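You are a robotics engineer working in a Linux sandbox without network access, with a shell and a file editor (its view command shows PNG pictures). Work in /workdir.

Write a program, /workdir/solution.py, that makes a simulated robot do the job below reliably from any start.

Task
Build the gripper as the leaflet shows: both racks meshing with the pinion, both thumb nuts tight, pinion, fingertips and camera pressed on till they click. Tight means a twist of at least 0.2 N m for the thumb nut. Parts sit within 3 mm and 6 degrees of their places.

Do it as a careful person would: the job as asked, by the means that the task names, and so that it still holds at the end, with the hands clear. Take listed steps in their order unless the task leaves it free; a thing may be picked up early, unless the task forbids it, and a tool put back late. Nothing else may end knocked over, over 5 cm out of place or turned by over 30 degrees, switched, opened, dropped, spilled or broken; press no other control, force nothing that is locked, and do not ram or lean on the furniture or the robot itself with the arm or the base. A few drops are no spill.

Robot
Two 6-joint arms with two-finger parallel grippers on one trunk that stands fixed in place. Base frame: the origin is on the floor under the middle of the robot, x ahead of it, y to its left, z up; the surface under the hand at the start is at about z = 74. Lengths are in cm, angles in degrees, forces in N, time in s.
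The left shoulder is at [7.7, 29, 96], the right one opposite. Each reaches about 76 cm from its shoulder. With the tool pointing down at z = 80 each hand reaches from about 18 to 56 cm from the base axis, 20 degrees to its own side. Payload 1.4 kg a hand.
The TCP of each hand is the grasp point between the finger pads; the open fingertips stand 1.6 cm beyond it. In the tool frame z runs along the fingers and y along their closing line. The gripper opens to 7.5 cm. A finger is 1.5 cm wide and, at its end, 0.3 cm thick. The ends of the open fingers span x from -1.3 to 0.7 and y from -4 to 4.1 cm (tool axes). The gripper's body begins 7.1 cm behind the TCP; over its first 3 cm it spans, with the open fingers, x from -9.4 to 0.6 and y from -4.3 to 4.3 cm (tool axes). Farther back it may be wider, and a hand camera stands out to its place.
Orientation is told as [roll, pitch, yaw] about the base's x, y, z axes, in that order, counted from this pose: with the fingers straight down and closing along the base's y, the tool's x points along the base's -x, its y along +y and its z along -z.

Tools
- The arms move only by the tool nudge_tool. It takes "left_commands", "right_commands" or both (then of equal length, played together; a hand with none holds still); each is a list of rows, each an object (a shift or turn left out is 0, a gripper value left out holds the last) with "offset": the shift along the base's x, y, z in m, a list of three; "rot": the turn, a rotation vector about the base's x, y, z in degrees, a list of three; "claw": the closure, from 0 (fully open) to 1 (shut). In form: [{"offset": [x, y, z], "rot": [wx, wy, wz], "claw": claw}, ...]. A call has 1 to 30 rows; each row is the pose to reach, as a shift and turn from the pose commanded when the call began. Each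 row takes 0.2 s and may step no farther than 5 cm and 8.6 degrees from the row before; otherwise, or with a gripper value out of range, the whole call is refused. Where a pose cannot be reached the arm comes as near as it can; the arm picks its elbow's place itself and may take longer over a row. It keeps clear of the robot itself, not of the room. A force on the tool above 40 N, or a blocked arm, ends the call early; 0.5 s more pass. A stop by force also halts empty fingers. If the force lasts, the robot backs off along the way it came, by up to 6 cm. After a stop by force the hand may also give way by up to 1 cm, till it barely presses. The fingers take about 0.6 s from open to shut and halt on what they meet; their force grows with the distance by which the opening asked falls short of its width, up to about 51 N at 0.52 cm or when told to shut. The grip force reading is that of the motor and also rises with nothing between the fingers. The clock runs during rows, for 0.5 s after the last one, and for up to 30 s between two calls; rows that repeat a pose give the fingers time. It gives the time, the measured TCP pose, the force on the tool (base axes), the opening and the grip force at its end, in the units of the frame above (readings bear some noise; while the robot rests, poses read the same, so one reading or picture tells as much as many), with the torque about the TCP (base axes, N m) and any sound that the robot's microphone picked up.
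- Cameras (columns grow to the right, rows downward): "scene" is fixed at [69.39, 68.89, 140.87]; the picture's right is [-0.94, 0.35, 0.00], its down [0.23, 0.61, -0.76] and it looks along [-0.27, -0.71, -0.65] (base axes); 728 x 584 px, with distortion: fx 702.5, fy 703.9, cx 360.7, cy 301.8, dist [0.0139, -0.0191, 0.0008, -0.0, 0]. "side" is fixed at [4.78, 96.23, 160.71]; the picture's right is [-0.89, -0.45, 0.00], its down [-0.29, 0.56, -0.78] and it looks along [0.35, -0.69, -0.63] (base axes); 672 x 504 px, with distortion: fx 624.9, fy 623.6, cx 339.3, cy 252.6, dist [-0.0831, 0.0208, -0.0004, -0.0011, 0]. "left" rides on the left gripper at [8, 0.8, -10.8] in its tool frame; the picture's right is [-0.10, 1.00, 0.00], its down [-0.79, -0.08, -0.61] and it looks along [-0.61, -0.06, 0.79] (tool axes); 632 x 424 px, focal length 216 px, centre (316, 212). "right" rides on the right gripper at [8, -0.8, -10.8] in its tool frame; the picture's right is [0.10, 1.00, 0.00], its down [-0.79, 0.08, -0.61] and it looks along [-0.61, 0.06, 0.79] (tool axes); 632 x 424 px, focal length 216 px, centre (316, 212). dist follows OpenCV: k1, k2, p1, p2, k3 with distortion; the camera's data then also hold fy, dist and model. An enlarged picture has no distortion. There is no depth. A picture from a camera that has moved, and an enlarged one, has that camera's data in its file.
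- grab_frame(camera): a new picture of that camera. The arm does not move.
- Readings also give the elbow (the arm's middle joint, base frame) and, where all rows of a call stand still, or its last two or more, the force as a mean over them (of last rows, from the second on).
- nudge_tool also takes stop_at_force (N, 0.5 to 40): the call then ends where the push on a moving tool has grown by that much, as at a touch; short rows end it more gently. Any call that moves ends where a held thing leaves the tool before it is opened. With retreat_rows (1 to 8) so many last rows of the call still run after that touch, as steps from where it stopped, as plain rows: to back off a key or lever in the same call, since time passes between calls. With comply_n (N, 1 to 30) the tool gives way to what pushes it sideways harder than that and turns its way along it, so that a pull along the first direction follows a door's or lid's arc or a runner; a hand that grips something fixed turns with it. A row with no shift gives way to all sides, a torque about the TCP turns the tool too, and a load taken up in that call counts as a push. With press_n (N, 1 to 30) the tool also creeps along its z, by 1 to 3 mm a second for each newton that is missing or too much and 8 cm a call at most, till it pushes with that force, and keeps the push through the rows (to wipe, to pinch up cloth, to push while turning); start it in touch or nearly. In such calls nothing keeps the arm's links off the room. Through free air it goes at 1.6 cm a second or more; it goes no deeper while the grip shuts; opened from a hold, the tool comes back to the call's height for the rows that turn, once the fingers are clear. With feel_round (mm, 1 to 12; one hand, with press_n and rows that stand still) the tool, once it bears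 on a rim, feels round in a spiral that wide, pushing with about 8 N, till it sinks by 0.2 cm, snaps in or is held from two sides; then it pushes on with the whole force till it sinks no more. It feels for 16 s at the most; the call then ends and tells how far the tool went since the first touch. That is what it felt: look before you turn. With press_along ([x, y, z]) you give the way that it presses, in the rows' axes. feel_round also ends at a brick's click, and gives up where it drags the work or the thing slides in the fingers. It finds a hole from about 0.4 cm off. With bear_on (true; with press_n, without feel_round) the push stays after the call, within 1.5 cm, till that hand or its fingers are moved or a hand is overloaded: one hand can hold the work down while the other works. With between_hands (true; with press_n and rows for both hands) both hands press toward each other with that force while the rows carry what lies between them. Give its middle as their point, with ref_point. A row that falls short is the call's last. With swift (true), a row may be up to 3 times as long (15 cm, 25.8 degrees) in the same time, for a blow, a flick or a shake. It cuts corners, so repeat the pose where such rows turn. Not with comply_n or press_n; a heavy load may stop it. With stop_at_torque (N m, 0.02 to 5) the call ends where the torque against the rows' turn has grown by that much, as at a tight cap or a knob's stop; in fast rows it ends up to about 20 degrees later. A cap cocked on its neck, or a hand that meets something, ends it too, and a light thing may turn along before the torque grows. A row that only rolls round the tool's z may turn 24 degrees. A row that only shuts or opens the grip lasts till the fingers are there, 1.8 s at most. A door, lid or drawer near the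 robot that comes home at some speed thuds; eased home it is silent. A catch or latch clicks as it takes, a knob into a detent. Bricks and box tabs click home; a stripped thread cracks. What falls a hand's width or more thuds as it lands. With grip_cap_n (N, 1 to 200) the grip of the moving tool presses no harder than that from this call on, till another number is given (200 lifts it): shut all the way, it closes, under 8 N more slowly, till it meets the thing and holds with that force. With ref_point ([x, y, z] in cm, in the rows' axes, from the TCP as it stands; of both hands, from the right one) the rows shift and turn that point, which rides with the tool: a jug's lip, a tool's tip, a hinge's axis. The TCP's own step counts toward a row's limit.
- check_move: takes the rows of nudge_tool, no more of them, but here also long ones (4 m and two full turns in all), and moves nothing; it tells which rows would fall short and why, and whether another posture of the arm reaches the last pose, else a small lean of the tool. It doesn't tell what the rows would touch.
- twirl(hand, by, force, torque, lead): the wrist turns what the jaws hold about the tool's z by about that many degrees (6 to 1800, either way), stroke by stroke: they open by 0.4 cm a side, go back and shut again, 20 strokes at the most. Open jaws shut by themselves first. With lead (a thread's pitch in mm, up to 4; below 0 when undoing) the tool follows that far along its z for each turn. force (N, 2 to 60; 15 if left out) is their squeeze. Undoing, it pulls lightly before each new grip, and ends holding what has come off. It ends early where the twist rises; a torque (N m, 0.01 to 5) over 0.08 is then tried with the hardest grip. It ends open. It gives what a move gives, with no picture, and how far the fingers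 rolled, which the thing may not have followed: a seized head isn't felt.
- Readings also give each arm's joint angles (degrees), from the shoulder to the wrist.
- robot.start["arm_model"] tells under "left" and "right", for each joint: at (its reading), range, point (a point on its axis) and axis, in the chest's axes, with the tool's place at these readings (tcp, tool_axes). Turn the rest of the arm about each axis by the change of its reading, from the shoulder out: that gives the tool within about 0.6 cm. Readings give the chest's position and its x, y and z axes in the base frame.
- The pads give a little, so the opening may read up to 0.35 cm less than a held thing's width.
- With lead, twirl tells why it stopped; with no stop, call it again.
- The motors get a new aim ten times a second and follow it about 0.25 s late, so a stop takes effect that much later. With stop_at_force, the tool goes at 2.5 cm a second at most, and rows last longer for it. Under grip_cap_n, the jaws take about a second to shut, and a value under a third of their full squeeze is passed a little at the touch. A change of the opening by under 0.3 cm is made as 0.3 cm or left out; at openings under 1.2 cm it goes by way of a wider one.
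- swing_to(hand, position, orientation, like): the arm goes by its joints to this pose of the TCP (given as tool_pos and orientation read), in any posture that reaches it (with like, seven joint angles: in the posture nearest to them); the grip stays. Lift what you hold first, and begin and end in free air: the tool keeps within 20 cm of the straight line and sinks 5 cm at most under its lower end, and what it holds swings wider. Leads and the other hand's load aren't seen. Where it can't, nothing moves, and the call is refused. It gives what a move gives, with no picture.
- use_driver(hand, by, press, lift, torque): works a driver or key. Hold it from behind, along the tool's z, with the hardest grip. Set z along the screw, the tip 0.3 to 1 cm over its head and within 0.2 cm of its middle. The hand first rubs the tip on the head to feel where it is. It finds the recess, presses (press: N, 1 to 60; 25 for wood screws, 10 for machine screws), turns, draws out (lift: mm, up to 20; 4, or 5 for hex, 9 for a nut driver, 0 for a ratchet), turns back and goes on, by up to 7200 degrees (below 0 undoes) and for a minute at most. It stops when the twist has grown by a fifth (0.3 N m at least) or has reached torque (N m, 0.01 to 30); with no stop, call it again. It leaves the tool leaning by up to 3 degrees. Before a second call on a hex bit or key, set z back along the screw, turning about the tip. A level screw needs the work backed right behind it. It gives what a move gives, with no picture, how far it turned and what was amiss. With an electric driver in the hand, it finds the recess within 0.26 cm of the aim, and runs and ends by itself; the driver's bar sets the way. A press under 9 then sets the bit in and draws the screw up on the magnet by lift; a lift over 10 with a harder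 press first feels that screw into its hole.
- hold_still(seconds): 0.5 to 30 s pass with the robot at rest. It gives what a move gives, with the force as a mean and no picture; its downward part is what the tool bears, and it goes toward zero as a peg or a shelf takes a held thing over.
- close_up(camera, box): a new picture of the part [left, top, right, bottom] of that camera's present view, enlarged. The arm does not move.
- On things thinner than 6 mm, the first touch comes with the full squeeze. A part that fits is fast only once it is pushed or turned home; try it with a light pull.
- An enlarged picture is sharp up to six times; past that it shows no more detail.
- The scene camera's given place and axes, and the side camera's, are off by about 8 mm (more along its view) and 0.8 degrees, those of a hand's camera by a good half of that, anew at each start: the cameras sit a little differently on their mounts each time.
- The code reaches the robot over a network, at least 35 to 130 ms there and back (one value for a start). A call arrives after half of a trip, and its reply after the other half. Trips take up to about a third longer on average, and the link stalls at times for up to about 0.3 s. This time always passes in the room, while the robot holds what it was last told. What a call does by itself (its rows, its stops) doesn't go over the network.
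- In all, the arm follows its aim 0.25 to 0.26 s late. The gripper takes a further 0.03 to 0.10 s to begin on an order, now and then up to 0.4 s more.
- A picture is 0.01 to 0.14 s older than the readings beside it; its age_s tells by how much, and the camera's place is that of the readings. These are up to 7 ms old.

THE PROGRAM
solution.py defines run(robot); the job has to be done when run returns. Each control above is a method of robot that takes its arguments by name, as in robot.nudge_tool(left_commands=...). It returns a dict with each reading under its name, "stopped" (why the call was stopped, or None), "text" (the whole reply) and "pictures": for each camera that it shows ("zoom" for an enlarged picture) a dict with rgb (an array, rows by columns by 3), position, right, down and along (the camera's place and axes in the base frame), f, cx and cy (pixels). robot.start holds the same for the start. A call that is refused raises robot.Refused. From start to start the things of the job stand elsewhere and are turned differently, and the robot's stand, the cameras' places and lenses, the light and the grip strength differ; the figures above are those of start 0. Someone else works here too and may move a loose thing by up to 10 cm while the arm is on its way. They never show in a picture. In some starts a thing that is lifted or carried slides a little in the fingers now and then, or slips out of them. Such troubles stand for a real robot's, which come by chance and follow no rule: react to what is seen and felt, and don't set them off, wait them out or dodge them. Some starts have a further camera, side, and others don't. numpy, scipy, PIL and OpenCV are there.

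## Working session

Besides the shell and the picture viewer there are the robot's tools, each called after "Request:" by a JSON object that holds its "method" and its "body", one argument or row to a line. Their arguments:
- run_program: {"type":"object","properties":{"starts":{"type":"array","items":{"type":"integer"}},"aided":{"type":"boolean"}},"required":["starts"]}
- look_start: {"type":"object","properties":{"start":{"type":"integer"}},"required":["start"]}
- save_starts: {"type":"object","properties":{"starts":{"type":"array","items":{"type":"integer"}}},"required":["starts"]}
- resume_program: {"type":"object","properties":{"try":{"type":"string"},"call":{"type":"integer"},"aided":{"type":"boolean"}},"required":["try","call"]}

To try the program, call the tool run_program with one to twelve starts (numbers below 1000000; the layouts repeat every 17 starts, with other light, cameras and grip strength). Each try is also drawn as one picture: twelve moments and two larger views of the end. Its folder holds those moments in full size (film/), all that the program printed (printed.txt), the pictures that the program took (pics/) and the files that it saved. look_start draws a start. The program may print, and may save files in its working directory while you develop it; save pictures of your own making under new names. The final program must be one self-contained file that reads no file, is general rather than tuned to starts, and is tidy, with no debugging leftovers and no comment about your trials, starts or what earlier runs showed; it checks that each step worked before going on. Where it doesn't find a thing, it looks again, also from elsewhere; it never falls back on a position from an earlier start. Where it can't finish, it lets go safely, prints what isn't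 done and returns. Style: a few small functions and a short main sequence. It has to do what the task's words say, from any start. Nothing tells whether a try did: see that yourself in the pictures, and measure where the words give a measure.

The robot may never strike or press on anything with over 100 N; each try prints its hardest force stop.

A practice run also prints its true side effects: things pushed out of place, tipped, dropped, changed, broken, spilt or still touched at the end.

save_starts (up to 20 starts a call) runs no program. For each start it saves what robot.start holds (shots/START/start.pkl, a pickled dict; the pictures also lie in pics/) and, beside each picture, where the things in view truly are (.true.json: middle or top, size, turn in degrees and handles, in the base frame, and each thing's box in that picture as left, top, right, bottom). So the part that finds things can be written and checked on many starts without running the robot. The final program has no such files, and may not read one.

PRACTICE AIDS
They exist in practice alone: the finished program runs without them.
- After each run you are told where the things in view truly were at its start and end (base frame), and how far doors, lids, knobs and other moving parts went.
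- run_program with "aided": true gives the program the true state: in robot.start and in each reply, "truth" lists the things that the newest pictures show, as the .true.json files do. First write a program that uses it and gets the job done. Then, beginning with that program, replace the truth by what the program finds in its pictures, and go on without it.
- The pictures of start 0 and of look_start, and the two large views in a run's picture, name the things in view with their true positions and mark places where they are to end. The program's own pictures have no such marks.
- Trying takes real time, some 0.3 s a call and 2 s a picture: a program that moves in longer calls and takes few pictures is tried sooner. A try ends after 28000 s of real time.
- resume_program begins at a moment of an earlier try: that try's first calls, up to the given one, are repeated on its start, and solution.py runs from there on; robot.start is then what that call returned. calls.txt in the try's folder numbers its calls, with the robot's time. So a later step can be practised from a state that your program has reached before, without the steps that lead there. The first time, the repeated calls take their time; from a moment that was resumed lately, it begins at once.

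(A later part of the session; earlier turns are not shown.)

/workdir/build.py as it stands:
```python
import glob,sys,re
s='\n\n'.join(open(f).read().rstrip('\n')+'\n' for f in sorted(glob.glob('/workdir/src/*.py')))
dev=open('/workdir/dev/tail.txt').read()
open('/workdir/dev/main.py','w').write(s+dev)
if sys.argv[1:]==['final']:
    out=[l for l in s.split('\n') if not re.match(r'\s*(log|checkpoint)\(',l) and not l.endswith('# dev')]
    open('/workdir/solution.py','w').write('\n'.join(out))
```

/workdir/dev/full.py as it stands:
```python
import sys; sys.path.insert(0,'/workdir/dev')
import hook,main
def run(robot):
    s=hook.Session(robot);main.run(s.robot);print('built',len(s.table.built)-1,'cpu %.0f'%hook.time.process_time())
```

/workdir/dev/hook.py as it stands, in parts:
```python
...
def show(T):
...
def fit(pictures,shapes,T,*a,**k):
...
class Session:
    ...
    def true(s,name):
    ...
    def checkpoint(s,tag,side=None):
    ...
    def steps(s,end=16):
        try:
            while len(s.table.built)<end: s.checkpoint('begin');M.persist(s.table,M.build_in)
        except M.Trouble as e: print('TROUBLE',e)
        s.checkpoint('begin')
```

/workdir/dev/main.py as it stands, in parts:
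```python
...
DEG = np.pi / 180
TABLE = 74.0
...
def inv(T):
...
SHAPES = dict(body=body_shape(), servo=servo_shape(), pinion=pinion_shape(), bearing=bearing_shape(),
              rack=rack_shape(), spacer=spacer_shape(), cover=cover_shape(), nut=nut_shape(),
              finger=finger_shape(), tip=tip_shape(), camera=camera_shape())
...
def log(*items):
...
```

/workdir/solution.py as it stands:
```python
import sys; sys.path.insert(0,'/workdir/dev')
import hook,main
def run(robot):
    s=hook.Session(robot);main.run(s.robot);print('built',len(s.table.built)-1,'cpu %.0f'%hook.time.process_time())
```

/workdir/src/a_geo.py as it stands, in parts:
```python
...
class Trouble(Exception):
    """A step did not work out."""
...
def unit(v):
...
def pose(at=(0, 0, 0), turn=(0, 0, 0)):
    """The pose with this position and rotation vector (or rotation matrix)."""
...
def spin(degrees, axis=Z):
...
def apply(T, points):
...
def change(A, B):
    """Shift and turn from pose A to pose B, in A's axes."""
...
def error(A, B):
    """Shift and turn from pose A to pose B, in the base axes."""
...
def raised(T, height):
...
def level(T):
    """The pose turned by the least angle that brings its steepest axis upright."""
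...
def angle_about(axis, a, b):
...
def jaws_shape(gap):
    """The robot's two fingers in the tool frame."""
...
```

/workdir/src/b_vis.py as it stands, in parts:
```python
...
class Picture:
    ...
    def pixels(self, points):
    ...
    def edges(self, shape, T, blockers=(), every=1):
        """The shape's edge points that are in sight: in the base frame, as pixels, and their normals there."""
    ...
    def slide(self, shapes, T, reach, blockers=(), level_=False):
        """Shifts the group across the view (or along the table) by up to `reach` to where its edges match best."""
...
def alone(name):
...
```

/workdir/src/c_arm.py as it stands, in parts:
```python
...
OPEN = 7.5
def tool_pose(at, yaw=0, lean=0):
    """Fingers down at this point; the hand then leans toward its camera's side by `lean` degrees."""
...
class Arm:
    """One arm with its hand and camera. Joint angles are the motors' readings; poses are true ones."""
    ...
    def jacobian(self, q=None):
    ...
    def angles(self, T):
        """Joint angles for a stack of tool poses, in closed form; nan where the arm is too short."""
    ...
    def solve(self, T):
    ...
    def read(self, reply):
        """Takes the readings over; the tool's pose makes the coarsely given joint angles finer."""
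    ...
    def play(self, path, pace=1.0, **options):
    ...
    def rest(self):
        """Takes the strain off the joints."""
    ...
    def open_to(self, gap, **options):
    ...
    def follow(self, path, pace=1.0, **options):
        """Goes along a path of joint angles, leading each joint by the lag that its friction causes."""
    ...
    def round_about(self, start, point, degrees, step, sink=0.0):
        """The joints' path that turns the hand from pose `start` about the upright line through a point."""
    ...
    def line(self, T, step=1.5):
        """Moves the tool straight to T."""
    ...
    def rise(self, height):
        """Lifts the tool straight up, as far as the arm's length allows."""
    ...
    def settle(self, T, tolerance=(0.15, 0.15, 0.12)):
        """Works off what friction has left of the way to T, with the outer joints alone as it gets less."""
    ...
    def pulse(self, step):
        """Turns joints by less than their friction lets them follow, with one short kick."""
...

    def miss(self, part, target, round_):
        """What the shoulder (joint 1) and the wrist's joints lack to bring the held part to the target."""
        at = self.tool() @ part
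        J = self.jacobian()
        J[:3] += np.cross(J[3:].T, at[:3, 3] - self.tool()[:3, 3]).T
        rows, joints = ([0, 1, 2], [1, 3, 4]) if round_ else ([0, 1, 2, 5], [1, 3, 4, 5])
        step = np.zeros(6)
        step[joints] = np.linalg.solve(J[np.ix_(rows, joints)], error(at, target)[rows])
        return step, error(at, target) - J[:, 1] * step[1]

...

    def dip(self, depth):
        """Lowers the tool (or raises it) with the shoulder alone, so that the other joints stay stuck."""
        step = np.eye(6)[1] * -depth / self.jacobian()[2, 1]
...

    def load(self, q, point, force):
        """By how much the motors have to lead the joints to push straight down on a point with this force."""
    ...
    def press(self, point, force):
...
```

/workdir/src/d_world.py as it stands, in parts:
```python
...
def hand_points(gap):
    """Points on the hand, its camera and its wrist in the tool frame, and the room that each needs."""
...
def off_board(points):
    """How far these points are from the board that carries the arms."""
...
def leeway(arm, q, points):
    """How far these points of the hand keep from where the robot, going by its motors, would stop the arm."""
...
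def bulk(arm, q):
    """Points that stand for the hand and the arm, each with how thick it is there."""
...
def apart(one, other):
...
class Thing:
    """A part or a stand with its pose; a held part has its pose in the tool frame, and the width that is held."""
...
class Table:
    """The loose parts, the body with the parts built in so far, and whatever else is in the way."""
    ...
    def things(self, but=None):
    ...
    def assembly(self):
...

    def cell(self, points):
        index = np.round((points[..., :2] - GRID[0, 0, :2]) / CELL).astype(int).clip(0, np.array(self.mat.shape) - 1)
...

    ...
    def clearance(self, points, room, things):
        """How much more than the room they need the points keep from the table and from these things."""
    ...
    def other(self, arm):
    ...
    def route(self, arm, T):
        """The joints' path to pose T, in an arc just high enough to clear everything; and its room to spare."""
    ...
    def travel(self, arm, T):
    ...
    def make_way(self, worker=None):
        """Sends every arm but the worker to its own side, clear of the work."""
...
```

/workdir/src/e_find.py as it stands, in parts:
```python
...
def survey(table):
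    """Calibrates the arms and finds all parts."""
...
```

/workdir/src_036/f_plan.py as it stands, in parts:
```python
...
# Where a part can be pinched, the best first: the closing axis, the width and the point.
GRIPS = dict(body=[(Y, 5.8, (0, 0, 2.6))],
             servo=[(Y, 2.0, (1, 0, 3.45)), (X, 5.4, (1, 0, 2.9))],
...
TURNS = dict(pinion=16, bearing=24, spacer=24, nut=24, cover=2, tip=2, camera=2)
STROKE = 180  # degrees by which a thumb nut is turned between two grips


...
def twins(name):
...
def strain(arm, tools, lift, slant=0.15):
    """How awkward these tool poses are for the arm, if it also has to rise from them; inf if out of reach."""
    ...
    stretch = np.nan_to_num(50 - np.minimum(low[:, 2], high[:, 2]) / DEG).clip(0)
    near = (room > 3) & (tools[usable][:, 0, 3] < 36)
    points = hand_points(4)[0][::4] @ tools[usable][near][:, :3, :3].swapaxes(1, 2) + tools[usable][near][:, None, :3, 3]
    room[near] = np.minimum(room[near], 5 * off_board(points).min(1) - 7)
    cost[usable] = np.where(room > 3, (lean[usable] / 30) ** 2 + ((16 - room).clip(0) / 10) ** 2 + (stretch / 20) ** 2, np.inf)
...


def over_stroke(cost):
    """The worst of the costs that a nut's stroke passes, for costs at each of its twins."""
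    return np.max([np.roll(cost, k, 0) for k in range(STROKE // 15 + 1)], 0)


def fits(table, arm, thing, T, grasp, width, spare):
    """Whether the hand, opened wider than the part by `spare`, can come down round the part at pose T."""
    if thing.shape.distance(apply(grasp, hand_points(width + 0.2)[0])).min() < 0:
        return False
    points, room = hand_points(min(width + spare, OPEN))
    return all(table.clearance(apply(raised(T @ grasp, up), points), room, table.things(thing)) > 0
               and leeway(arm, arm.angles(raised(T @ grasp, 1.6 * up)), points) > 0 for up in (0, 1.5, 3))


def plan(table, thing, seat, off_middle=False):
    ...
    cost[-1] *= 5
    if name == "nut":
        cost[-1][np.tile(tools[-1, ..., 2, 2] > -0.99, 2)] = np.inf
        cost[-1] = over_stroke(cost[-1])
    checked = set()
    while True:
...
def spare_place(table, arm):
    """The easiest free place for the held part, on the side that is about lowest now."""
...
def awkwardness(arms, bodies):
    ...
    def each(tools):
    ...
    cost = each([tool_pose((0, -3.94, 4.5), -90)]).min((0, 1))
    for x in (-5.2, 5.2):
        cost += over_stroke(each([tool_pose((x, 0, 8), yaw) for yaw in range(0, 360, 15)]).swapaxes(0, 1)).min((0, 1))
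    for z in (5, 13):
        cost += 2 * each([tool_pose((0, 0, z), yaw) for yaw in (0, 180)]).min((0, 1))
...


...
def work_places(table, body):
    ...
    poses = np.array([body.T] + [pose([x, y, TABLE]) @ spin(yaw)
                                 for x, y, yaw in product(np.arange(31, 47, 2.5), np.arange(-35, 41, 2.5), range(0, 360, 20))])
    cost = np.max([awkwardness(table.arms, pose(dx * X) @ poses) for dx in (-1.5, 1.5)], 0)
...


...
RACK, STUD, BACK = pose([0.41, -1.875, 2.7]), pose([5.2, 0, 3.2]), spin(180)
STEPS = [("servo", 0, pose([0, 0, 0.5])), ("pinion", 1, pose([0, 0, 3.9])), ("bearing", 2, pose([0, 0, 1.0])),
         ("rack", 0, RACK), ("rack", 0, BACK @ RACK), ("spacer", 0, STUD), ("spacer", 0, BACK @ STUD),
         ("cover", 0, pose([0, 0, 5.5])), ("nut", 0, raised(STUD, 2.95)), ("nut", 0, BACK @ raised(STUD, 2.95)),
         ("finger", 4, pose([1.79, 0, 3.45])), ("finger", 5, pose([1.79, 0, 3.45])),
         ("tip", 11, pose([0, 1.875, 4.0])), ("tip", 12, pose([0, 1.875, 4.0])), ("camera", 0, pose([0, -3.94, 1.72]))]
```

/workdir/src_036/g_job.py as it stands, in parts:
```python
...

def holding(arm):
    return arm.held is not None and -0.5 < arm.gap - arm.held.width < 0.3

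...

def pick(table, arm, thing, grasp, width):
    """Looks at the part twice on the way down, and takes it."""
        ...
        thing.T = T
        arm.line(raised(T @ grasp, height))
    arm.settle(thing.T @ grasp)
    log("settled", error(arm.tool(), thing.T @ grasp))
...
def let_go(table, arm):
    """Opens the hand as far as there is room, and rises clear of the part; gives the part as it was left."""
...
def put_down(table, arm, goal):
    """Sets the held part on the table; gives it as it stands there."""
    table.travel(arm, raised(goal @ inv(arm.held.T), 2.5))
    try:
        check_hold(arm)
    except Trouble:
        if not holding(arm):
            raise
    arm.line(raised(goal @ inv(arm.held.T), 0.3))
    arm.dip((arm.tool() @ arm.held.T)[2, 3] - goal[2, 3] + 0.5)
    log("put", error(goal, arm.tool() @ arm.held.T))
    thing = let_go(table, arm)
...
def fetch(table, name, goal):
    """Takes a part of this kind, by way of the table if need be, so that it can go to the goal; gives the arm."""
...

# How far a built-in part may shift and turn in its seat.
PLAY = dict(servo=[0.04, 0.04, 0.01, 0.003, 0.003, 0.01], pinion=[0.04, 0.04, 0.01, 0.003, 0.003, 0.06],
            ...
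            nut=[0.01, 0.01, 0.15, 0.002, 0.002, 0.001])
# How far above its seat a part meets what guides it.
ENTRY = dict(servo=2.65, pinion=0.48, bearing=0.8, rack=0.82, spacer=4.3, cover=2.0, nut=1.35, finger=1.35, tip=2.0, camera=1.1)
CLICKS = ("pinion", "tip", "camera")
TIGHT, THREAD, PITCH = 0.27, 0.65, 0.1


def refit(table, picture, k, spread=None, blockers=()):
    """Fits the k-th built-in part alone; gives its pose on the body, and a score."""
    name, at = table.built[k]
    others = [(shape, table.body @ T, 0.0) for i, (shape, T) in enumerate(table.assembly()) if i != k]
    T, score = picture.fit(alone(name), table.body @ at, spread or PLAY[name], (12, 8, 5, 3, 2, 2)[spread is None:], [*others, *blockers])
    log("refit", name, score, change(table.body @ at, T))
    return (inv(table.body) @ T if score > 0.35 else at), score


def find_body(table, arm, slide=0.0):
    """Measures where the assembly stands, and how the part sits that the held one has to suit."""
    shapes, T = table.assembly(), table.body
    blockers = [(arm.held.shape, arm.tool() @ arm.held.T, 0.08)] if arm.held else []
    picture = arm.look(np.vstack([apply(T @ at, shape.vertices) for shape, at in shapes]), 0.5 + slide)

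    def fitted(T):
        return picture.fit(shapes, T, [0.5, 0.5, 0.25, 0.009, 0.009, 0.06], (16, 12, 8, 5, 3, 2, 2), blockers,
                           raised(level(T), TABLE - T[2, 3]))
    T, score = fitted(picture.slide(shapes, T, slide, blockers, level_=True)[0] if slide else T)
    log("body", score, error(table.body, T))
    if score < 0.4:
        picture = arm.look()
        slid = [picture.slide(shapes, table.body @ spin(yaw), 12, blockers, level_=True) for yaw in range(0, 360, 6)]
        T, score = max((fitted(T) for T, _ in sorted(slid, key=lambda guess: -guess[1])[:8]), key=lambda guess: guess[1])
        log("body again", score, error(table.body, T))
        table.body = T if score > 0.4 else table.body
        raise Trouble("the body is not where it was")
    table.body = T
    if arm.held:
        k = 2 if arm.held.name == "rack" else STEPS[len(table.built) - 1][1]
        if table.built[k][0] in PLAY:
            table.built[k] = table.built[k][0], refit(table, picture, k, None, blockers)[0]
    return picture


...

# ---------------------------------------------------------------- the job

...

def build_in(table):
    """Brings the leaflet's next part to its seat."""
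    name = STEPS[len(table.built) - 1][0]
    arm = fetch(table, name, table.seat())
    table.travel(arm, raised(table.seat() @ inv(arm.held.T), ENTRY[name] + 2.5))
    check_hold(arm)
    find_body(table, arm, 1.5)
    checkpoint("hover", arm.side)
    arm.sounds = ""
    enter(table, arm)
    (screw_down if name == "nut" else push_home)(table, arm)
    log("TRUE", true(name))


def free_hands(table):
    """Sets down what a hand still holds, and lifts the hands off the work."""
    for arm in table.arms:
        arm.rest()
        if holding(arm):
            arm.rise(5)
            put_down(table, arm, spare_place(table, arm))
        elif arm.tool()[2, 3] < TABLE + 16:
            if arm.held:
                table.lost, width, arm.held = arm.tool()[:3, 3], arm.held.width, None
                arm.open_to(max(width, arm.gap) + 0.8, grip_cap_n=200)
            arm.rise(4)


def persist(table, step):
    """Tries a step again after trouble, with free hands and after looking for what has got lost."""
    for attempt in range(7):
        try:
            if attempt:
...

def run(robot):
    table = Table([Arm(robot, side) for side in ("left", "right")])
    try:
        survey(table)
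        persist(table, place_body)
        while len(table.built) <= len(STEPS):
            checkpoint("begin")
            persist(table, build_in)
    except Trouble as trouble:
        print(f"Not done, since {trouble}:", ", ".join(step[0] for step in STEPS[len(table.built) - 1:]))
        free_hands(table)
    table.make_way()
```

```bash
cd /workdir && python3 - <<'E'
def sub(fn,a,b):
    s=open(fn).read()
    assert s.count(a)==1,(fn,a,s.count(a))
    open(fn,'w').write(s.replace(a,b))
f='src/c_arm.py';s=open(f).read()
i=s.index('    def miss(self');j=s.index('    def dip(self')
s=s[:i]+'''    def miss(self, part, target, lever):
        """The joints' step that brings the held part to the target, by the shoulder (joint 1) and the wrist.

        Also gives how far beside it and how tilted the part would end by the shoulder's share alone;
        its turn about the upright counts with this lever.
        """
        at = self.tool() @ part
        J = self.jacobian()
        J[:3] += np.cross(J[3:].T, at[:3, 3] - self.tool()[:3, 3]).T
        rows, joints = ([0, 1, 2, 5], [1, 3, 4, 5]) if lever else ([0, 1, 2], [1, 3, 4])
        step, way = np.zeros(6), error(at, target)
        if not lever:
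            way[3:] = np.cross(at[:3, 2], target[:3, 2])
        step[joints] = np.linalg.solve(J[np.ix_(rows, joints)], way[rows])
        way -= J[:, 1] * step[1]
        return step, max(np.hypot(*way[:2]), abs(way[5]) * lever), np.hypot(*way[3:5])

    def trim(self, part, target, lever):
        """Sets the wrist so that the shoulder alone will bring the held part to the target."""
        for tries in range(10):
            step, beside, _ = self.miss(part, target, lever)
            if beside < 0.03 + 0.004 * tries:
                break
            step[1] = 0
            self.pulse(step.clip(-0.8 * DEG, 0.8 * DEG))
        return tries

'''+s[j:]
open(f,'w').write(s)

f='src/f_plan.py'
sub(f,"GRIPS = dict(body=[(Y, 5.8, (0, 0, 2.6))],","GRIPS = dict(body=[(Y, 5.8, (2, 0, 2.6)), (Y, 5.8, (-2, 0, 2.6))],")
sub(f,"room[near] = np.minimum(room[near], 5 * off_board(points).min(1) - 7)","room[near] = np.minimum(room[near], 3 * off_board(points).min(1) - 4)")
sub(f,"near = (room > 3) & (tools[usable][:, 0, 3] < 36)","near = (room > 3) & (tools[usable][:, 0, 3] < 38)")
sub(f,'''    if thing.shape.distance(apply(grasp, hand_points(width + 0.2)[0])).min() < 0:
        return False
    points, room = hand_points(min(width + spare, OPEN))
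''','''    points, room = hand_points(min(width + spare, OPEN))
    if thing.shape.distance(apply(grasp, np.vstack([points, hand_points(width + 0.2)[0]]))).min() < 0:
        return False
''')
sub(f,'''    if name == "nut":
        cost[-1][np.tile(tools[-1, ..., 2, 2] > -0.99, 2)] = np.inf
        cost[-1] = over_stroke(cost[-1])
''','')
sub(f,'''def over_stroke(cost):
    """The worst of the costs that a nut's stroke passes, for costs at each of its twins."""
    return np.max([np.roll(cost, k, 0) for k in range(STROKE // 15 + 1)], 0)
''','''def stroke_strain(arms, nuts):
    """How awkward a stroke on a nut at these poses is, for each arm and each heading that it may start at."""
    tools = np.array([nuts @ tool_pose(NUT_GRIP * Z, yaw) for yaw in HEADINGS])
    cost = np.array([strain(arm, tools, 4) for arm in arms])
    return np.max([np.roll(cost, k, 1) for k in range(STROKE // HEADINGS.step + 1)], 0)
''')
sub(f,'''STROKE = 180  # degrees by which a thumb nut is turned between two grips
''','''# A thumb nut's strokes: their angle and the hand's possible headings in degrees, and the hand's height over the nut.
STROKE, HEADINGS, NUT_GRIP = 180, range(0, 360, 15), 1.95
''')
sub(f,'''    for x in (-5.2, 5.2):
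        cost += over_stroke(each([tool_pose((x, 0, 8), yaw) for yaw in range(0, 360, 15)]).swapaxes(0, 1)).min((0, 1))
''','''    for stud in (STUD, BACK @ STUD):
        cost += stroke_strain(arms, bodies @ raised(stud, 3)).min((0, 1))
''')
sub(f,"np.arange(31, 47, 2.5)","np.arange(33, 47, 2.5)")
sub(f,'''("nut", 0, raised(STUD, 2.95)), ("nut", 0, BACK @ raised(STUD, 2.95)),''','''("nut", 0, raised(STUD, 3.58)), ("nut", 0, BACK @ raised(STUD, 3.58)),''')

f='src/e_find.py'
s=open(f).read()
s+='''

# ---------------------------------------------------------------- watching the work

# How far a built-in part may shift and turn in its seat.
PLAY = dict(servo=[0.04, 0.04, 0.01, 0.003, 0.003, 0.01], pinion=[0.04, 0.04, 0.01, 0.003, 0.003, 0.06],
            rack=[0.15, 0.03, 0.01, 0.005, 0.002, 0.005], finger=[0.1, 0.05, 0.01, 0.006, 0.006, 0.03],
            nut=[0.01, 0.01, 0.15, 0.002, 0.002, 0.001])


def holding(arm):
    return arm.held is not None and -0.5 < arm.gap - arm.held.width < 0.3


def carried(arm):
    return [(arm.held.shape, arm.tool() @ arm.held.T, 0.08)] if arm.held else []


def check_hold(arm, others=(), blockers=()):
    """Measures how the held part sits in the fingers, where it may have slid; other pictures tell its depth."""
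    held, shapes, tool = arm.held, alone(arm.held.name), arm.tool()
    if not holding(arm):
        raise Trouble(f"the {held.name} is not in the hand")
    pictures = [arm.look(apply(tool @ held.T, held.shape.vertices), 0.8), *others]
    ray = unit((tool @ held.T - pictures[0].camera)[:3, 3])

    def best(starts, spread):
        return max((fit(pictures, shapes, start, spread, 12, blockers, axes=tool) for start in starts), key=lambda found: found[1])
    T, score = best([pose(ray * depth) @ tool @ held.T for depth in (0, -0.22, 0.22)[:1 + 2 * len(others)]], [0.15] * 3 + [0.03] * 3)
    first = score  # dev
    if score < 0.5:
        slid = best([pictures[0].slide(shapes, tool @ pose(Z) @ spin(turn, Y) @ pose(-Z) @ held.T, 1.3, blockers)[0]
                     for turn in (0, -8, 8, -16, 16, -28, 28)], [0.3, 0.15, 0.3, 0.03, 0.1, 0.03])
        T, score = slid if slid[1] > score + 0.06 else (T, score)
    log("held", len(others), first, score, error(held.T, inv(tool) @ T), "gap", arm.gap - held.width)
    if score < 0.3:
        raise Trouble(f"the {held.name} sits askew in the hand")
    held.T = inv(tool) @ T


def refit(table, pictures, k, spread=None, blockers=()):
    """Fits the k-th built-in part alone; gives its pose on the body, and a score."""
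    name, at = table.built[k]
    others = [(shape, table.body @ T, 0.0) for i, (shape, T) in enumerate(table.assembly()) if i != k]
    T, score = fit(pictures, alone(name), table.body @ at, spread or PLAY[name], 12 if spread else 8, [*others, *blockers])
    log("refit", name, len(pictures), score, change(table.body @ at, T))
    return (inv(table.body) @ T if score > 0.35 else at), score


def find_body(table, arm, slide=0.0):
    """Measures where the assembly stands; gives the picture."""
    shapes, T, blockers = table.assembly(), table.body, carried(arm)
    picture = arm.look(np.vstack([apply(T @ at, shape.vertices) for shape, at in shapes]), 0.5 + slide)

    def fitted(T):
        return fit([picture], shapes, T, [0.5, 0.5, 0.25, 0.009, 0.009, 0.06], 16, blockers, raised(level(T), TABLE - T[2, 3]))
    T, score = fitted(picture.slide(shapes, T, slide, blockers, level_=True)[0] if slide else T)
    log("body", score, error(table.body, T))
    if score < 0.4:
        picture = arm.look()
        slid = [picture.slide(shapes, table.body @ spin(yaw), 12, blockers, level_=True) for yaw in range(0, 360, 6)]
        T, score = max((fitted(T) for T, _ in sorted(slid, key=lambda guess: -guess[1])[:8]), key=lambda guess: guess[1])
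        log("body again", score, error(table.body, T))
        table.body = T if score > 0.4 else table.body
        raise Trouble("the body is not where it was")
    table.body = T
    return picture


@cache
def side_views():
    """Tool poses that look at the origin from low down, in rows of the same direction, and their distances."""
    ways = list(product((0, -30, 30), (8, 24), (26, 33, 41)))
    tools = [[tool_pose(apply(spin(yaw) @ spin(-tilt, Y), distance * Z), yaw + pan, tilt - off) @ pose([-8, 0, 10.8])
              for pan, off, distance in ways] for yaw, tilt in product(range(0, 360, 15), (50, 60, 70))]
    return np.array(tools), np.array(ways)[:, 2]


def post_helper(table, arm, height):
    """Brings the other hand to where it best sees the depth of the held part, this high over its seat."""
    helper, held, T = table.other(arm), arm.held, raised(table.seat(), height)
    tool, middle, (points, room) = T @ inv(held.T), apply(T, held.shape.middle), hand_points(OPEN)
    ray, lens, mate = unit(middle - (tool @ arm.mount)[:3, 3]), helper.lens, table.mate()
    blockers = [(jaws_shape(held.width), tool, 0.05), (held.shape, T, -0.03)] + [b[:2] + (-0.03,) for b in table.blockers(middle)]
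    tools = pose(middle) @ side_views()[0]
    q = helper.angles(tools)
    cost = np.where((helper.room(q) > 5) & (q[..., 2] < 140 * DEG), 2 * np.log(side_views()[1]) + 0.1 * np.abs(q - helper.q).sum(-1), np.inf)
    for k in np.flatnonzero(np.isfinite(cost).any(1)):
        lens.camera = tools[k, 0] @ helper.mount
        seen, uv, normals = lens.edges(held.shape, T, blockers, 2)
        cost[k] -= np.log(1 + (((lens.pixels(seen + ray) - uv) * normals).sum(1) ** 2).sum())
        cost[k] -= 0.5 * np.log(5 + len(lens.edges(SHAPES[table.built[mate][0]], table.body @ table.built[mate][1], blockers, 2)[0]))
    worker = [bulk(arm, arm.q), bulk(arm, arm.solve(raised(tool, -height)))]
    for index in zip(*np.unravel_index(np.argsort(cost, None)[:np.isfinite(cost).sum()], cost.shape)):
        if (leeway(helper, q[index], points) > 2 and min(apart(bulk(helper, q[index]), other) for other in worker) > 6
                and table.clearance(apply(tools[index], points), room, table.things()) > 2.5 and table.route(helper, tools[index])[1] > 0):
            log("helper", index[0] // 3 * 15, (50, 60, 70)[index[0] % 3], index[1], cost[index], cost.min())
            table.helper = helper
            return table.travel(helper, tools[index])
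    log("helper none")


def side_picture(table, arm):
    """The helper's picture of the work as a list, with its camera placed by the assembly; empty if that fails."""
    if table.helper is None:
        return []
    shapes, blockers = table.assembly(), carried(arm)
    placed = [(shape, table.body @ at, 0) for shape, at in shapes] + blockers
    picture = table.helper.look(np.vstack([apply(T, shape.vertices) for shape, T, _ in placed]), 0.8)
    picture.blockers += [(jaws_shape(arm.gap), arm.tool(), 0.1)] + [(thing.shape, thing.T, 0.2) for thing in table.loose
                                                                    if np.linalg.norm(thing.middle - table.body[:3, 3]) < 20]
    T, score = fit([picture], shapes, picture.slide(shapes, table.body, 1.0, blockers)[0], [0.3] * 3 + [0.01] * 3, 12, blockers)
    log("side", score, error(table.body, T))
    picture.camera = table.body @ inv(T) @ picture.camera
    return [picture] if score > 0.4 else []


def sight(table, arm, slide=0.0):
    """Measures the assembly, the held part and the part that it has to suit; gives how far it is off its seat."""
    pictures = [find_body(table, arm, slide), *side_picture(table, arm)]
    check_hold(arm, pictures[1:], [(shape, table.body @ at, 0.0) for shape, at in table.assembly()])
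    k = table.mate()
    if table.built[k][0] in PLAY:
        table.built[k] = table.built[k][0], refit(table, pictures, k, None, carried(arm))[0]
    return error(table.seat(), arm.tool() @ arm.held.T)
'''
open(f,'w').write(s)
sub('src/d_world.py','''    def cell(self, points):''','''    def mate(self):
        """Which of the built-in parts the next one has to suit."""
        name, parent, _ = STEPS[len(self.built) - 1]
        return 2 if name == "rack" else parent

    def cell(self, points):''')

f='src/g_job.py';s=open(f).read()
i=s.index('def holding(arm)');j=s.index('def pick(table')
s=s[:i]+s[j:]
s=s.replace("        arm.line(raised(T @ grasp, height))\n","        arm.line(raised(T @ grasp, height), 1.0)\n")
s=s.replace('''    table.travel(arm, raised(goal @ inv(arm.held.T), 2.5))
    try:
        check_hold(arm)
    except Trouble:
        if not holding(arm):
            raise
    arm.line(raised(goal @ inv(arm.held.T), 0.3))
    arm.dip((arm.tool() @ arm.held.T)[2, 3] - goal[2, 3] + 0.5)
''','''    table.travel(arm, raised(goal @ inv(arm.held.T), 2.5))
    with suppress(Trouble):
        check_hold(arm)
    if not holding(arm):
        raise Trouble(f"the {arm.held.name} is not in the hand")
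    arm.line(raised(goal @ inv(arm.held.T), -0.4), 0.5)
''')
i=s.index('# How far a built-in part may shift');j=s.index('# ---------------------------------------------------------------- the job')
s=s[:i]+'''# How far above its seat a part meets what guides it.
ENTRY = dict(servo=2.65, pinion=0.48, bearing=0.8, rack=0.82, spacer=4.3, cover=2.0, nut=0.72, finger=1.35, tip=2.0, camera=1.1)
CLICKS = ("pinion", "tip", "camera")
# A thumb nut's height in the body when it is down, and the twist (N m) at which the hand takes it as tight.
NUT_DOWN, TIGHT = 6.15, 0.27


def line_up(table, arm, shift):
    """Brings the held part by sight to where the shoulder alone will lower it to its shifted seat; gives the way left."""
    held = arm.held
    lever = 0 if TURNS.get(held.name) == 24 else held.shape.radius
    for look in range(7):
        mouth = shift @ table.seat()
        _, beside, tilt = arm.miss(held.T, mouth, lever)
        gap = (arm.tool() @ held.T)[2, 3] - mouth[2, 3]
        log("line_up", look, "beside", beside, "tilt", tilt / DEG, "gap", gap)
        if gap > 1.3 or beside > 0.45 or tilt > 3 * DEG:
            if gap < 1:
                arm.rise(1.5 - gap)
            arc = arm.jacobian(arm.solve(mouth @ inv(held.T)))[:3, 1]
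            arm.line(pose(arc / arc[2] * 0.65) @ mouth @ inv(held.T), 1.0)
        elif gap < 0.15:
            arm.dip(gap - 0.55)
        elif beside > 0.035 + 0.007 * look:
            arm.trim(held.T, mouth, lever)
        else:
            return gap
        sight(table, arm)
    return (arm.tool() @ held.T)[2, 3] - (shift @ table.seat())[2, 3]


def sink(table, arm, height):
    """Takes the part down from this height for as long as it gives way or is in line; gives where it ends, 0 if home."""
    held = arm.held
    clicks = held.name in CLICKS
    forces = [19, 25, 30] if clicks else [5, 8]
    while "snap" not in arm.sounds or not clicks:
        off = sight(table, arm)
        log("sink", off)
        if off[2] < 0.17 and not clicks:
            break
        if 0.4 < off[2] < height - 0.25:
            arm.line(raised(table.seat(), -0.15) @ inv(held.T), 0.6)
        elif forces and np.hypot(*off[:2]) < (0.2 if off[2] < ENTRY[held.name] - 0.25 else 0.1):
            arm.press((arm.tool() @ held.T)[:3, 3], forces.pop(0))
        else:
            return max(off[2], 0.01)
        height = off[2]
    return 0


def insert(table, arm):
    """Brings the held part into its seat; where it is held up, it tries again a little to each side."""
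    held, arm.sounds = arm.held, ""
    height = entry = ENTRY[held.name]
    for x, y in [(0, 0), (0, 0), (1, 0), (-1, 0), (0, 1), (0, -1), (0, 0)]:
        aside = table.body[:3, :2] @ (x, y)
        if height > entry - 0.7:
            arm.dip(line_up(table, arm, pose(0.06 * aside + entry * Z)) + 0.55)
            height = entry
        else:
            arm.rise(0.6)
            arm.line(pose(0.2 * aside - 0.15 * Z) @ table.seat() @ inv(held.T), 0.6)
        height = sink(table, arm, height)
        if height == 0:
            return
    raise Trouble(f"the {held.name} does not go home")


def leave(table, arm):
    """Lets go of the part in its seat, and makes sure that it sits there."""
    name, seat, k = arm.held.name, inv(table.body) @ table.seat(), len(table.built)
    let_go(table, arm)
    table.built.append((name, seat))
    pictures = [find_body(table, arm), *side_picture(table, arm)]
    pictures[0] = arm.look(apply(table.body @ seat, SHAPES[name].vertices))
    at, score = refit(table, pictures, k, [0.2, 0.2, 0.2, 0.03, 0.03, 0.1])
    own = refit(table, pictures[:1], k, [0.2, 0.2, 0.2, 0.03, 0.03, 0.1])  # dev
    if name not in CLICKS and (score < 0.3 or np.linalg.norm(change(seat, at)[:3]) > 0.25):
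        table.built.pop()
        table.loose += [Thing(name, table.body @ at)] * (score > 0.35)
        raise Trouble(f"the {name} does not sit in its place")
    if name in PLAY:
        table.built[k] = name, refit(table, pictures, k)[0]


def stroke(arm, start, degrees, torque):
    """Turns the nut from the hand's start pose, pressing the body on the table; gives the angle if the torque stops it."""
    axis, stop = arm.tool()[:3, 3], None
    arm.open_to(0)
    path = [q + arm.load(q, axis, 14) for q in arm.round_about(arm.tool(), axis, -degrees, degrees / 27)]
    arm.play([(arm.q + path[0]) / 2, path[0]])
    try:
        arm.play(path, stop_at_torque=torque)
    except Trouble:
        if "torque" not in (arm.reply["stopped"] or ""):
            raise
        stop = True
    turn = (angle_about(Z, arm.tool()[:3, 0], start[:3, 0]) / DEG + 90) % 360 - 90
    log("stroke", degrees, turn, stop, arm.reply[arm.side + "_torque"], arm.reply[arm.side + "_wrist_force"], true("nut"))
    back = arm.round_about(start, start[:3, 3], -turn, 20)[::-1]
    arm.opening = 3.5
    arm.play(back[:1] * 2)
    arm.follow(back[1:], 2.8, swift=True)
    return stop and turn


def screw_down(table):
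    """Turns the last thumb nut down, and on till a slow stroke meets the full twist at once."""
    k = len(table.built) - 1
    cost = stroke_strain(table.arms, table.body @ table.built[k][1])
    if cost.min() == np.inf:
        raise Trouble("the nut is out of reach")
    a, heading = np.unravel_index(cost.argmin(), cost.shape)
    arm, hold, slow, idle = table.arms[a], tool_pose(NUT_GRIP * Z, HEADINGS[heading]), False, 0
    table.make_way(arm)
    arm.opening = 3.7
    table.travel(arm, raised(table.body @ table.built[k][1] @ hold, 2.5))
    for count in range(30):
        nut = refit(table, [find_body(table, arm, 1.0)], k)[0]
        nut = pose([*table.built[k][1][:2, 3], max(nut[2, 3], NUT_DOWN)], table.built[k][1][:3, :3])
        table.built[k], start, down = ("nut", nut), level(table.body @ nut) @ hold, nut[2, 3] < NUT_DOWN + 0.12
        log("nut", count, nut[2, 3], slow, idle)
        if count == 0:
            arm.line(start, 1.0)
        arm.settle(start, (0.15, 0.15, 0.12))
        turn = stroke(arm, start, 40, TIGHT - 0.05 * (idle > 7)) if slow else stroke(arm, start, STROKE, 0.16)
        if slow and down and turn is not None and turn < 15:
            return arm.rise(3.5)
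        idle += down
        slow = turn is not None or idle > 6
    raise Trouble("the nut does not get tight")


'''+s[j:]
i=s.index('def build_in(table)');j=s.index('def persist(')
s=s[:i]+'''def build_in(table):
    """Brings the leaflet's next part to its seat."""
    name = STEPS[len(table.built) - 1][0]
    arm = fetch(table, name, table.seat())
    table.travel(arm, raised(table.seat() @ inv(arm.held.T), ENTRY[name] + 2.5))
    checkpoint("hover", arm.side)
    check_hold(arm)
    find_body(table, arm, 1.5)
    post_helper(table, arm, ENTRY[name] + 0.4)
    sight(table, arm)
    insert(table, arm)
    leave(table, arm)
    log("TRUE", true(name))


def free_hands(table):
    """Sets down what a hand still holds, and lifts the hands off the work."""
    for arm in table.arms:
        arm.rest()
        if holding(arm):
            arm.rise(5)
            table.make_way(arm)
            put_down(table, arm, spare_place(table, arm))
        elif arm is not table.helper and arm.tool()[2, 3] < TABLE + 16:
            if arm.held:
                table.lost, arm.opening, arm.held = arm.tool()[:3, 3], arm.held.width + 0.8, None
            arm.open_to(max(arm.opening, arm.gap + 0.8))
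            arm.rise(4)
    table.make_way()


'''+s[j:]
i=s.index('def run(robot)')
s=s[:i]+'''def run(robot):
    table, done = Table([Arm(robot, side) for side in ("left", "right")]), 0
    try:
        survey(table)
        persist(table, place_body)
        for name, _, _ in STEPS:
            checkpoint("begin")
            persist(table, build_in)
            if name == "nut":
                checkpoint("screw")
                persist(table, screw_down)
            done += 1
    except Trouble as trouble:
        print(f"Not done, since {trouble}:", ", ".join(name for name, _, _ in STEPS[done:]))
    with suppress(Trouble):
        free_hands(table)
'''
open(f,'w').write(s)
sub('dev/hook.py',"            while len(s.table.built)<end: s.checkpoint('begin');M.persist(s.table,M.build_in)\n","""            while len(s.table.built)<end:
                s.checkpoint('begin');M.persist(s.table,M.build_in)
                if s.table.built[-1][0]=='nut': s.checkpoint('screw');M.persist(s.table,M.screw_down)
""")
E
python3 build.py && cat > dev/t_help.py <<'E'
import sys;sys.path.insert(0,'/workdir/dev')
import hook,main as M,pickle,numpy as np,glob,time
M.log=lambda *a: print('  ',*[round(float(x),2) if isinstance(x,float) else x for x in a],end='')
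M.Table.travel=lambda s,a,T: print(' tool',hook.show(T),end='')
for f in sorted(glob.glob(f'runs/{sys.argv[1]}/*hover*'),key=lambda f:int(f.split('_')[-1][:-4])):
    n,tb,side=pickle.load(open(f,'rb'));tb.helper=None;arm=tb.arms[side=='right'];t=time.time()
    print(f.split('/')[-1],arm.held.name,side,tb.body[:2,3].round(),end='');M.post_helper(tb,arm,M.ENTRY[arm.held.name]+.4);print(' %.1fs'%(time.time()-t))
E
python3 dev/t_help.py 036_start23; python3 dev/t_help.py 036_start24
```

```text
1hover_138.pkl servo left [35.  3.]   helper 120 70 6 -5.4 -5.6 tool (46.74 -5.17 90.64 y-90.0 t62.0) 0.5s
2hover_180.pkl pinion left [35.  3.]   helper 45 60 5 -3.27 -4.23 tool (19.26 -12.62 96.61 y-135.0 t36.0) 0.3s
2hover_263.pkl pinion right [35.  4.]   helper 270 70 15 -3.49 -3.49 tool (41.79 16.79 87.49 y120.0 t46.0) 0.3s
3hover_286.pkl bearing left [35.  3.]   helper 90 70 9 -3.4 -3.66 tool (41.63 -9.57 87.95 y-120.0 t46.0) 0.1s
4hover_327.pkl rack left [35.  3.]   helper 120 70 6 -4.26 -4.27 tool (45.73 -3.54 91.16 y-90.0 t62.0) 0.2s
4hover_366.pkl rack right [35.  4.]   helper 255 70 15 -4.64 -4.64 tool (43.62 15.64 87.81 y105.0 t46.0) 0.1s
5hover_418.pkl rack right [35.  4.]   helper 285 70 9 -4.61 -4.69 tool (26.90 13.44 87.70 y75.0 t46.0) 0.1s
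6hover_447.pkl spacer left [35.  4.]   helper 120 70 10 -3.72 -4.21 tool (46.73 -13.42 92.57 y-90.0 t46.0) 0.2s
7hover_476.pkl spacer left [35.  4.]   helper 120 70 10 -3.23 -3.73 tool (54.65 -6.56 92.49 y-90.0 t46.0) 0.1s
8hover_531.pkl cover right [35.  4.]   helper 285 70 6 -5.83 -6.0 tool (25.52 14.35 93.26 y75.0 t62.0) 0.2s
8hover_636.pkl cover right [35.  4.]   helper 240 50 12 -5.65 -5.66 tool (45.47 7.91 96.56 y90.0 t42.0) 0.2s
9hover_659.pkl nut right [35.  4.]   helper 300 60 7 -4.41 -5.03 tool (17.13 11.72 98.92 y90.0 t52.0) 0.2s
10hover_713.pkl nut left [35.  4.]   helper 90 70 9 -3.86 -3.86 tool (45.83 -5.97 89.71 y-120.0 t46.0) 0.2s
11hover_901.pkl finger right [35.  4.]   helper 270 70 15 -4.09 -4.09 tool (39.78 16.04 92.30 y120.0 t46.0) 0.2s
12hover_950.pkl finger left [35.  4.]   helper 75 70 12 -4.19 -4.33 tool (27.36 -5.59 95.79 y-75.0 t62.0) 0.2s
12hover_994.pkl finger right [35.  4.]   helper 255 70 12 -4.22 -4.23 tool (47.08 16.15 96.14 y105.0 t62.0) 0.2s
13hover_1056.pkl tip left [35.  4.]   helper 105 70 6 -4.26 -4.76 tool (43.67 -8.52 98.87 y-105.0 t62.0) 0.2s
13hover_1102.pkl tip left [35.  4.]   helper 90 70 9 -3.86 -3.86 tool (40.39 -10.70 94.84 y-120.0 t46.0) 0.2s
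14hover_1164.pkl tip left [35.  4.]   helper 90 70 9 -3.99 -3.99 tool (43.17 -7.37 94.83 y-120.0 t46.0) 0.2s
15hover_1230.pkl camera right [35.  4.]   helper 270 70 15 -4.0 -4.04 tool (38.97 19.78 86.34 y120.0 t46.0) 0.2s
1hover_112.pkl servo left [38. 21.]   helper 75 70 4 -5.21 -5.78 tool (33.12 4.38 89.13 y-105.0 t46.0) 0.6s
2hover_168.pkl pinion left [38. 21.]   helper 75 70 10 -4.19 -4.66 tool (39.73 0.22 89.54 y-135.0 t46.0) 0.3s
2hover_225.pkl pinion left [38. 21.]   helper 75 70 12 -3.45 -3.6 tool (28.43 9.87 90.84 y-75.0 t62.0) 0.3s
2hover_273.pkl pinion left [38. 21.]   helper 105 70 15 -3.45 -3.62 tool (34.95 6.51 87.12 y-45.0 t46.0) 0.2s
2hover_335.pkl pinion left [38. 21.]   helper 105 70 7 -3.88 -4.34 tool (49.66 3.50 93.26 y-105.0 t62.0) 0.2s
2hover_394.pkl pinion left [38. 21.]   helper 75 70 9 -3.5 -3.63 tool (41.32 6.41 87.11 y-135.0 t46.0) 0.2s
2hover_450.pkl pinion right [38. 21.]   helper 240 60 15 -4.13 -4.27 tool (49.36 27.25 89.33 y90.0 t36.0) 0.3s
3hover_490.pkl bearing left [38. 20.]   helper 75 70 10 -3.98 -4.96 tool (39.88 -0.14 90.38 y-135.0 t46.0) 0.2s
4hover_519.pkl rack left [38. 20.]   helper 45 70 12 -4.62 -4.73 tool (25.85 17.19 91.06 y-105.0 t62.0) 0.2s
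5hover_545.pkl rack left [38. 20.]   helper 45 60 4 -3.51 -3.97 tool (25.94 8.03 92.75 y-135.0 t36.0) 0.3s
6hover_584.pkl spacer left [38. 21.]   helper 90 70 12 -3.01 -3.28 tool (29.20 12.08 93.81 y-60.0 t62.0) 0.3s
7hover_613.pkl spacer left [39. 20.]   helper 45 60 7 -3.94 -4.5 tool (33.88 -0.78 99.03 y-165.0 t52.0) 0.3s
8hover_640.pkl cover left [39. 21.]   helper 60 70 15 -5.51 -5.58 tool (26.33 12.70 89.31 y-90.0 t46.0) 0.3s
9hover_664.pkl nut left [38. 21.]   helper 90 70 6 -3.66 -3.9 tool (42.23 12.11 93.34 y-120.0 t62.0) 0.3s
10hover_799.pkl nut left [38. 20.]   helper 45 70 12 -4.29 -4.35 tool (27.09 11.52 93.27 y-105.0 t62.0) 0.8s
11hover_938.pkl finger left [41. 22.]   helper 90 70 12 -4.03 -4.3 tool (35.97 11.17 95.66 y-60.0 t62.0) 0.2s
11hover_997.pkl finger left [41. 22.]   helper 75 70 10 -3.93 -4.38 tool (44.11 3.55 94.46 y-135.0 t46.0) 0.3s
12hover_1037.pkl finger left [41. 22.]   helper 45 70 16 -4.16 -4.67 tool (21.80 10.80 94.43 y-105.0 t46.0) 0.4s
```

```bash
cd /workdir && python3 - <<'E'
f='src/g_job.py';s=open(f).read()
a='''            if arm.held:
                table.lost, arm.opening, arm.held = arm.tool()[:3, 3], arm.held.width + 0.8, None
            arm.open_to(max(arm.opening, arm.gap + 0.8))
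            arm.rise(4)
    table.make_way()
'''
b='''            if arm.opening == 0:
                arm.open_to(max(arm.gap, arm.held.width if arm.held else 0) + 0.8)
            arm.rise(4)
        if arm.held:
            table.lost, arm.held = arm.tool()[:3, 3], None
    table.make_way()
'''
assert a in s
open(f,'w').write(s.replace(a,b))
E
python3 build.py && cp dev/full.py solution.py && python3 -c "
import sys;sys.path.insert(0,'dev');import hook" && python3 -m pyflakes dev/main.py 2>/dev/null | head; df -h /workdir | tail -1; du -sh runs
```

```text
/dev/vda        252G  4.2G   77G   6% /
2.5G	runs
```

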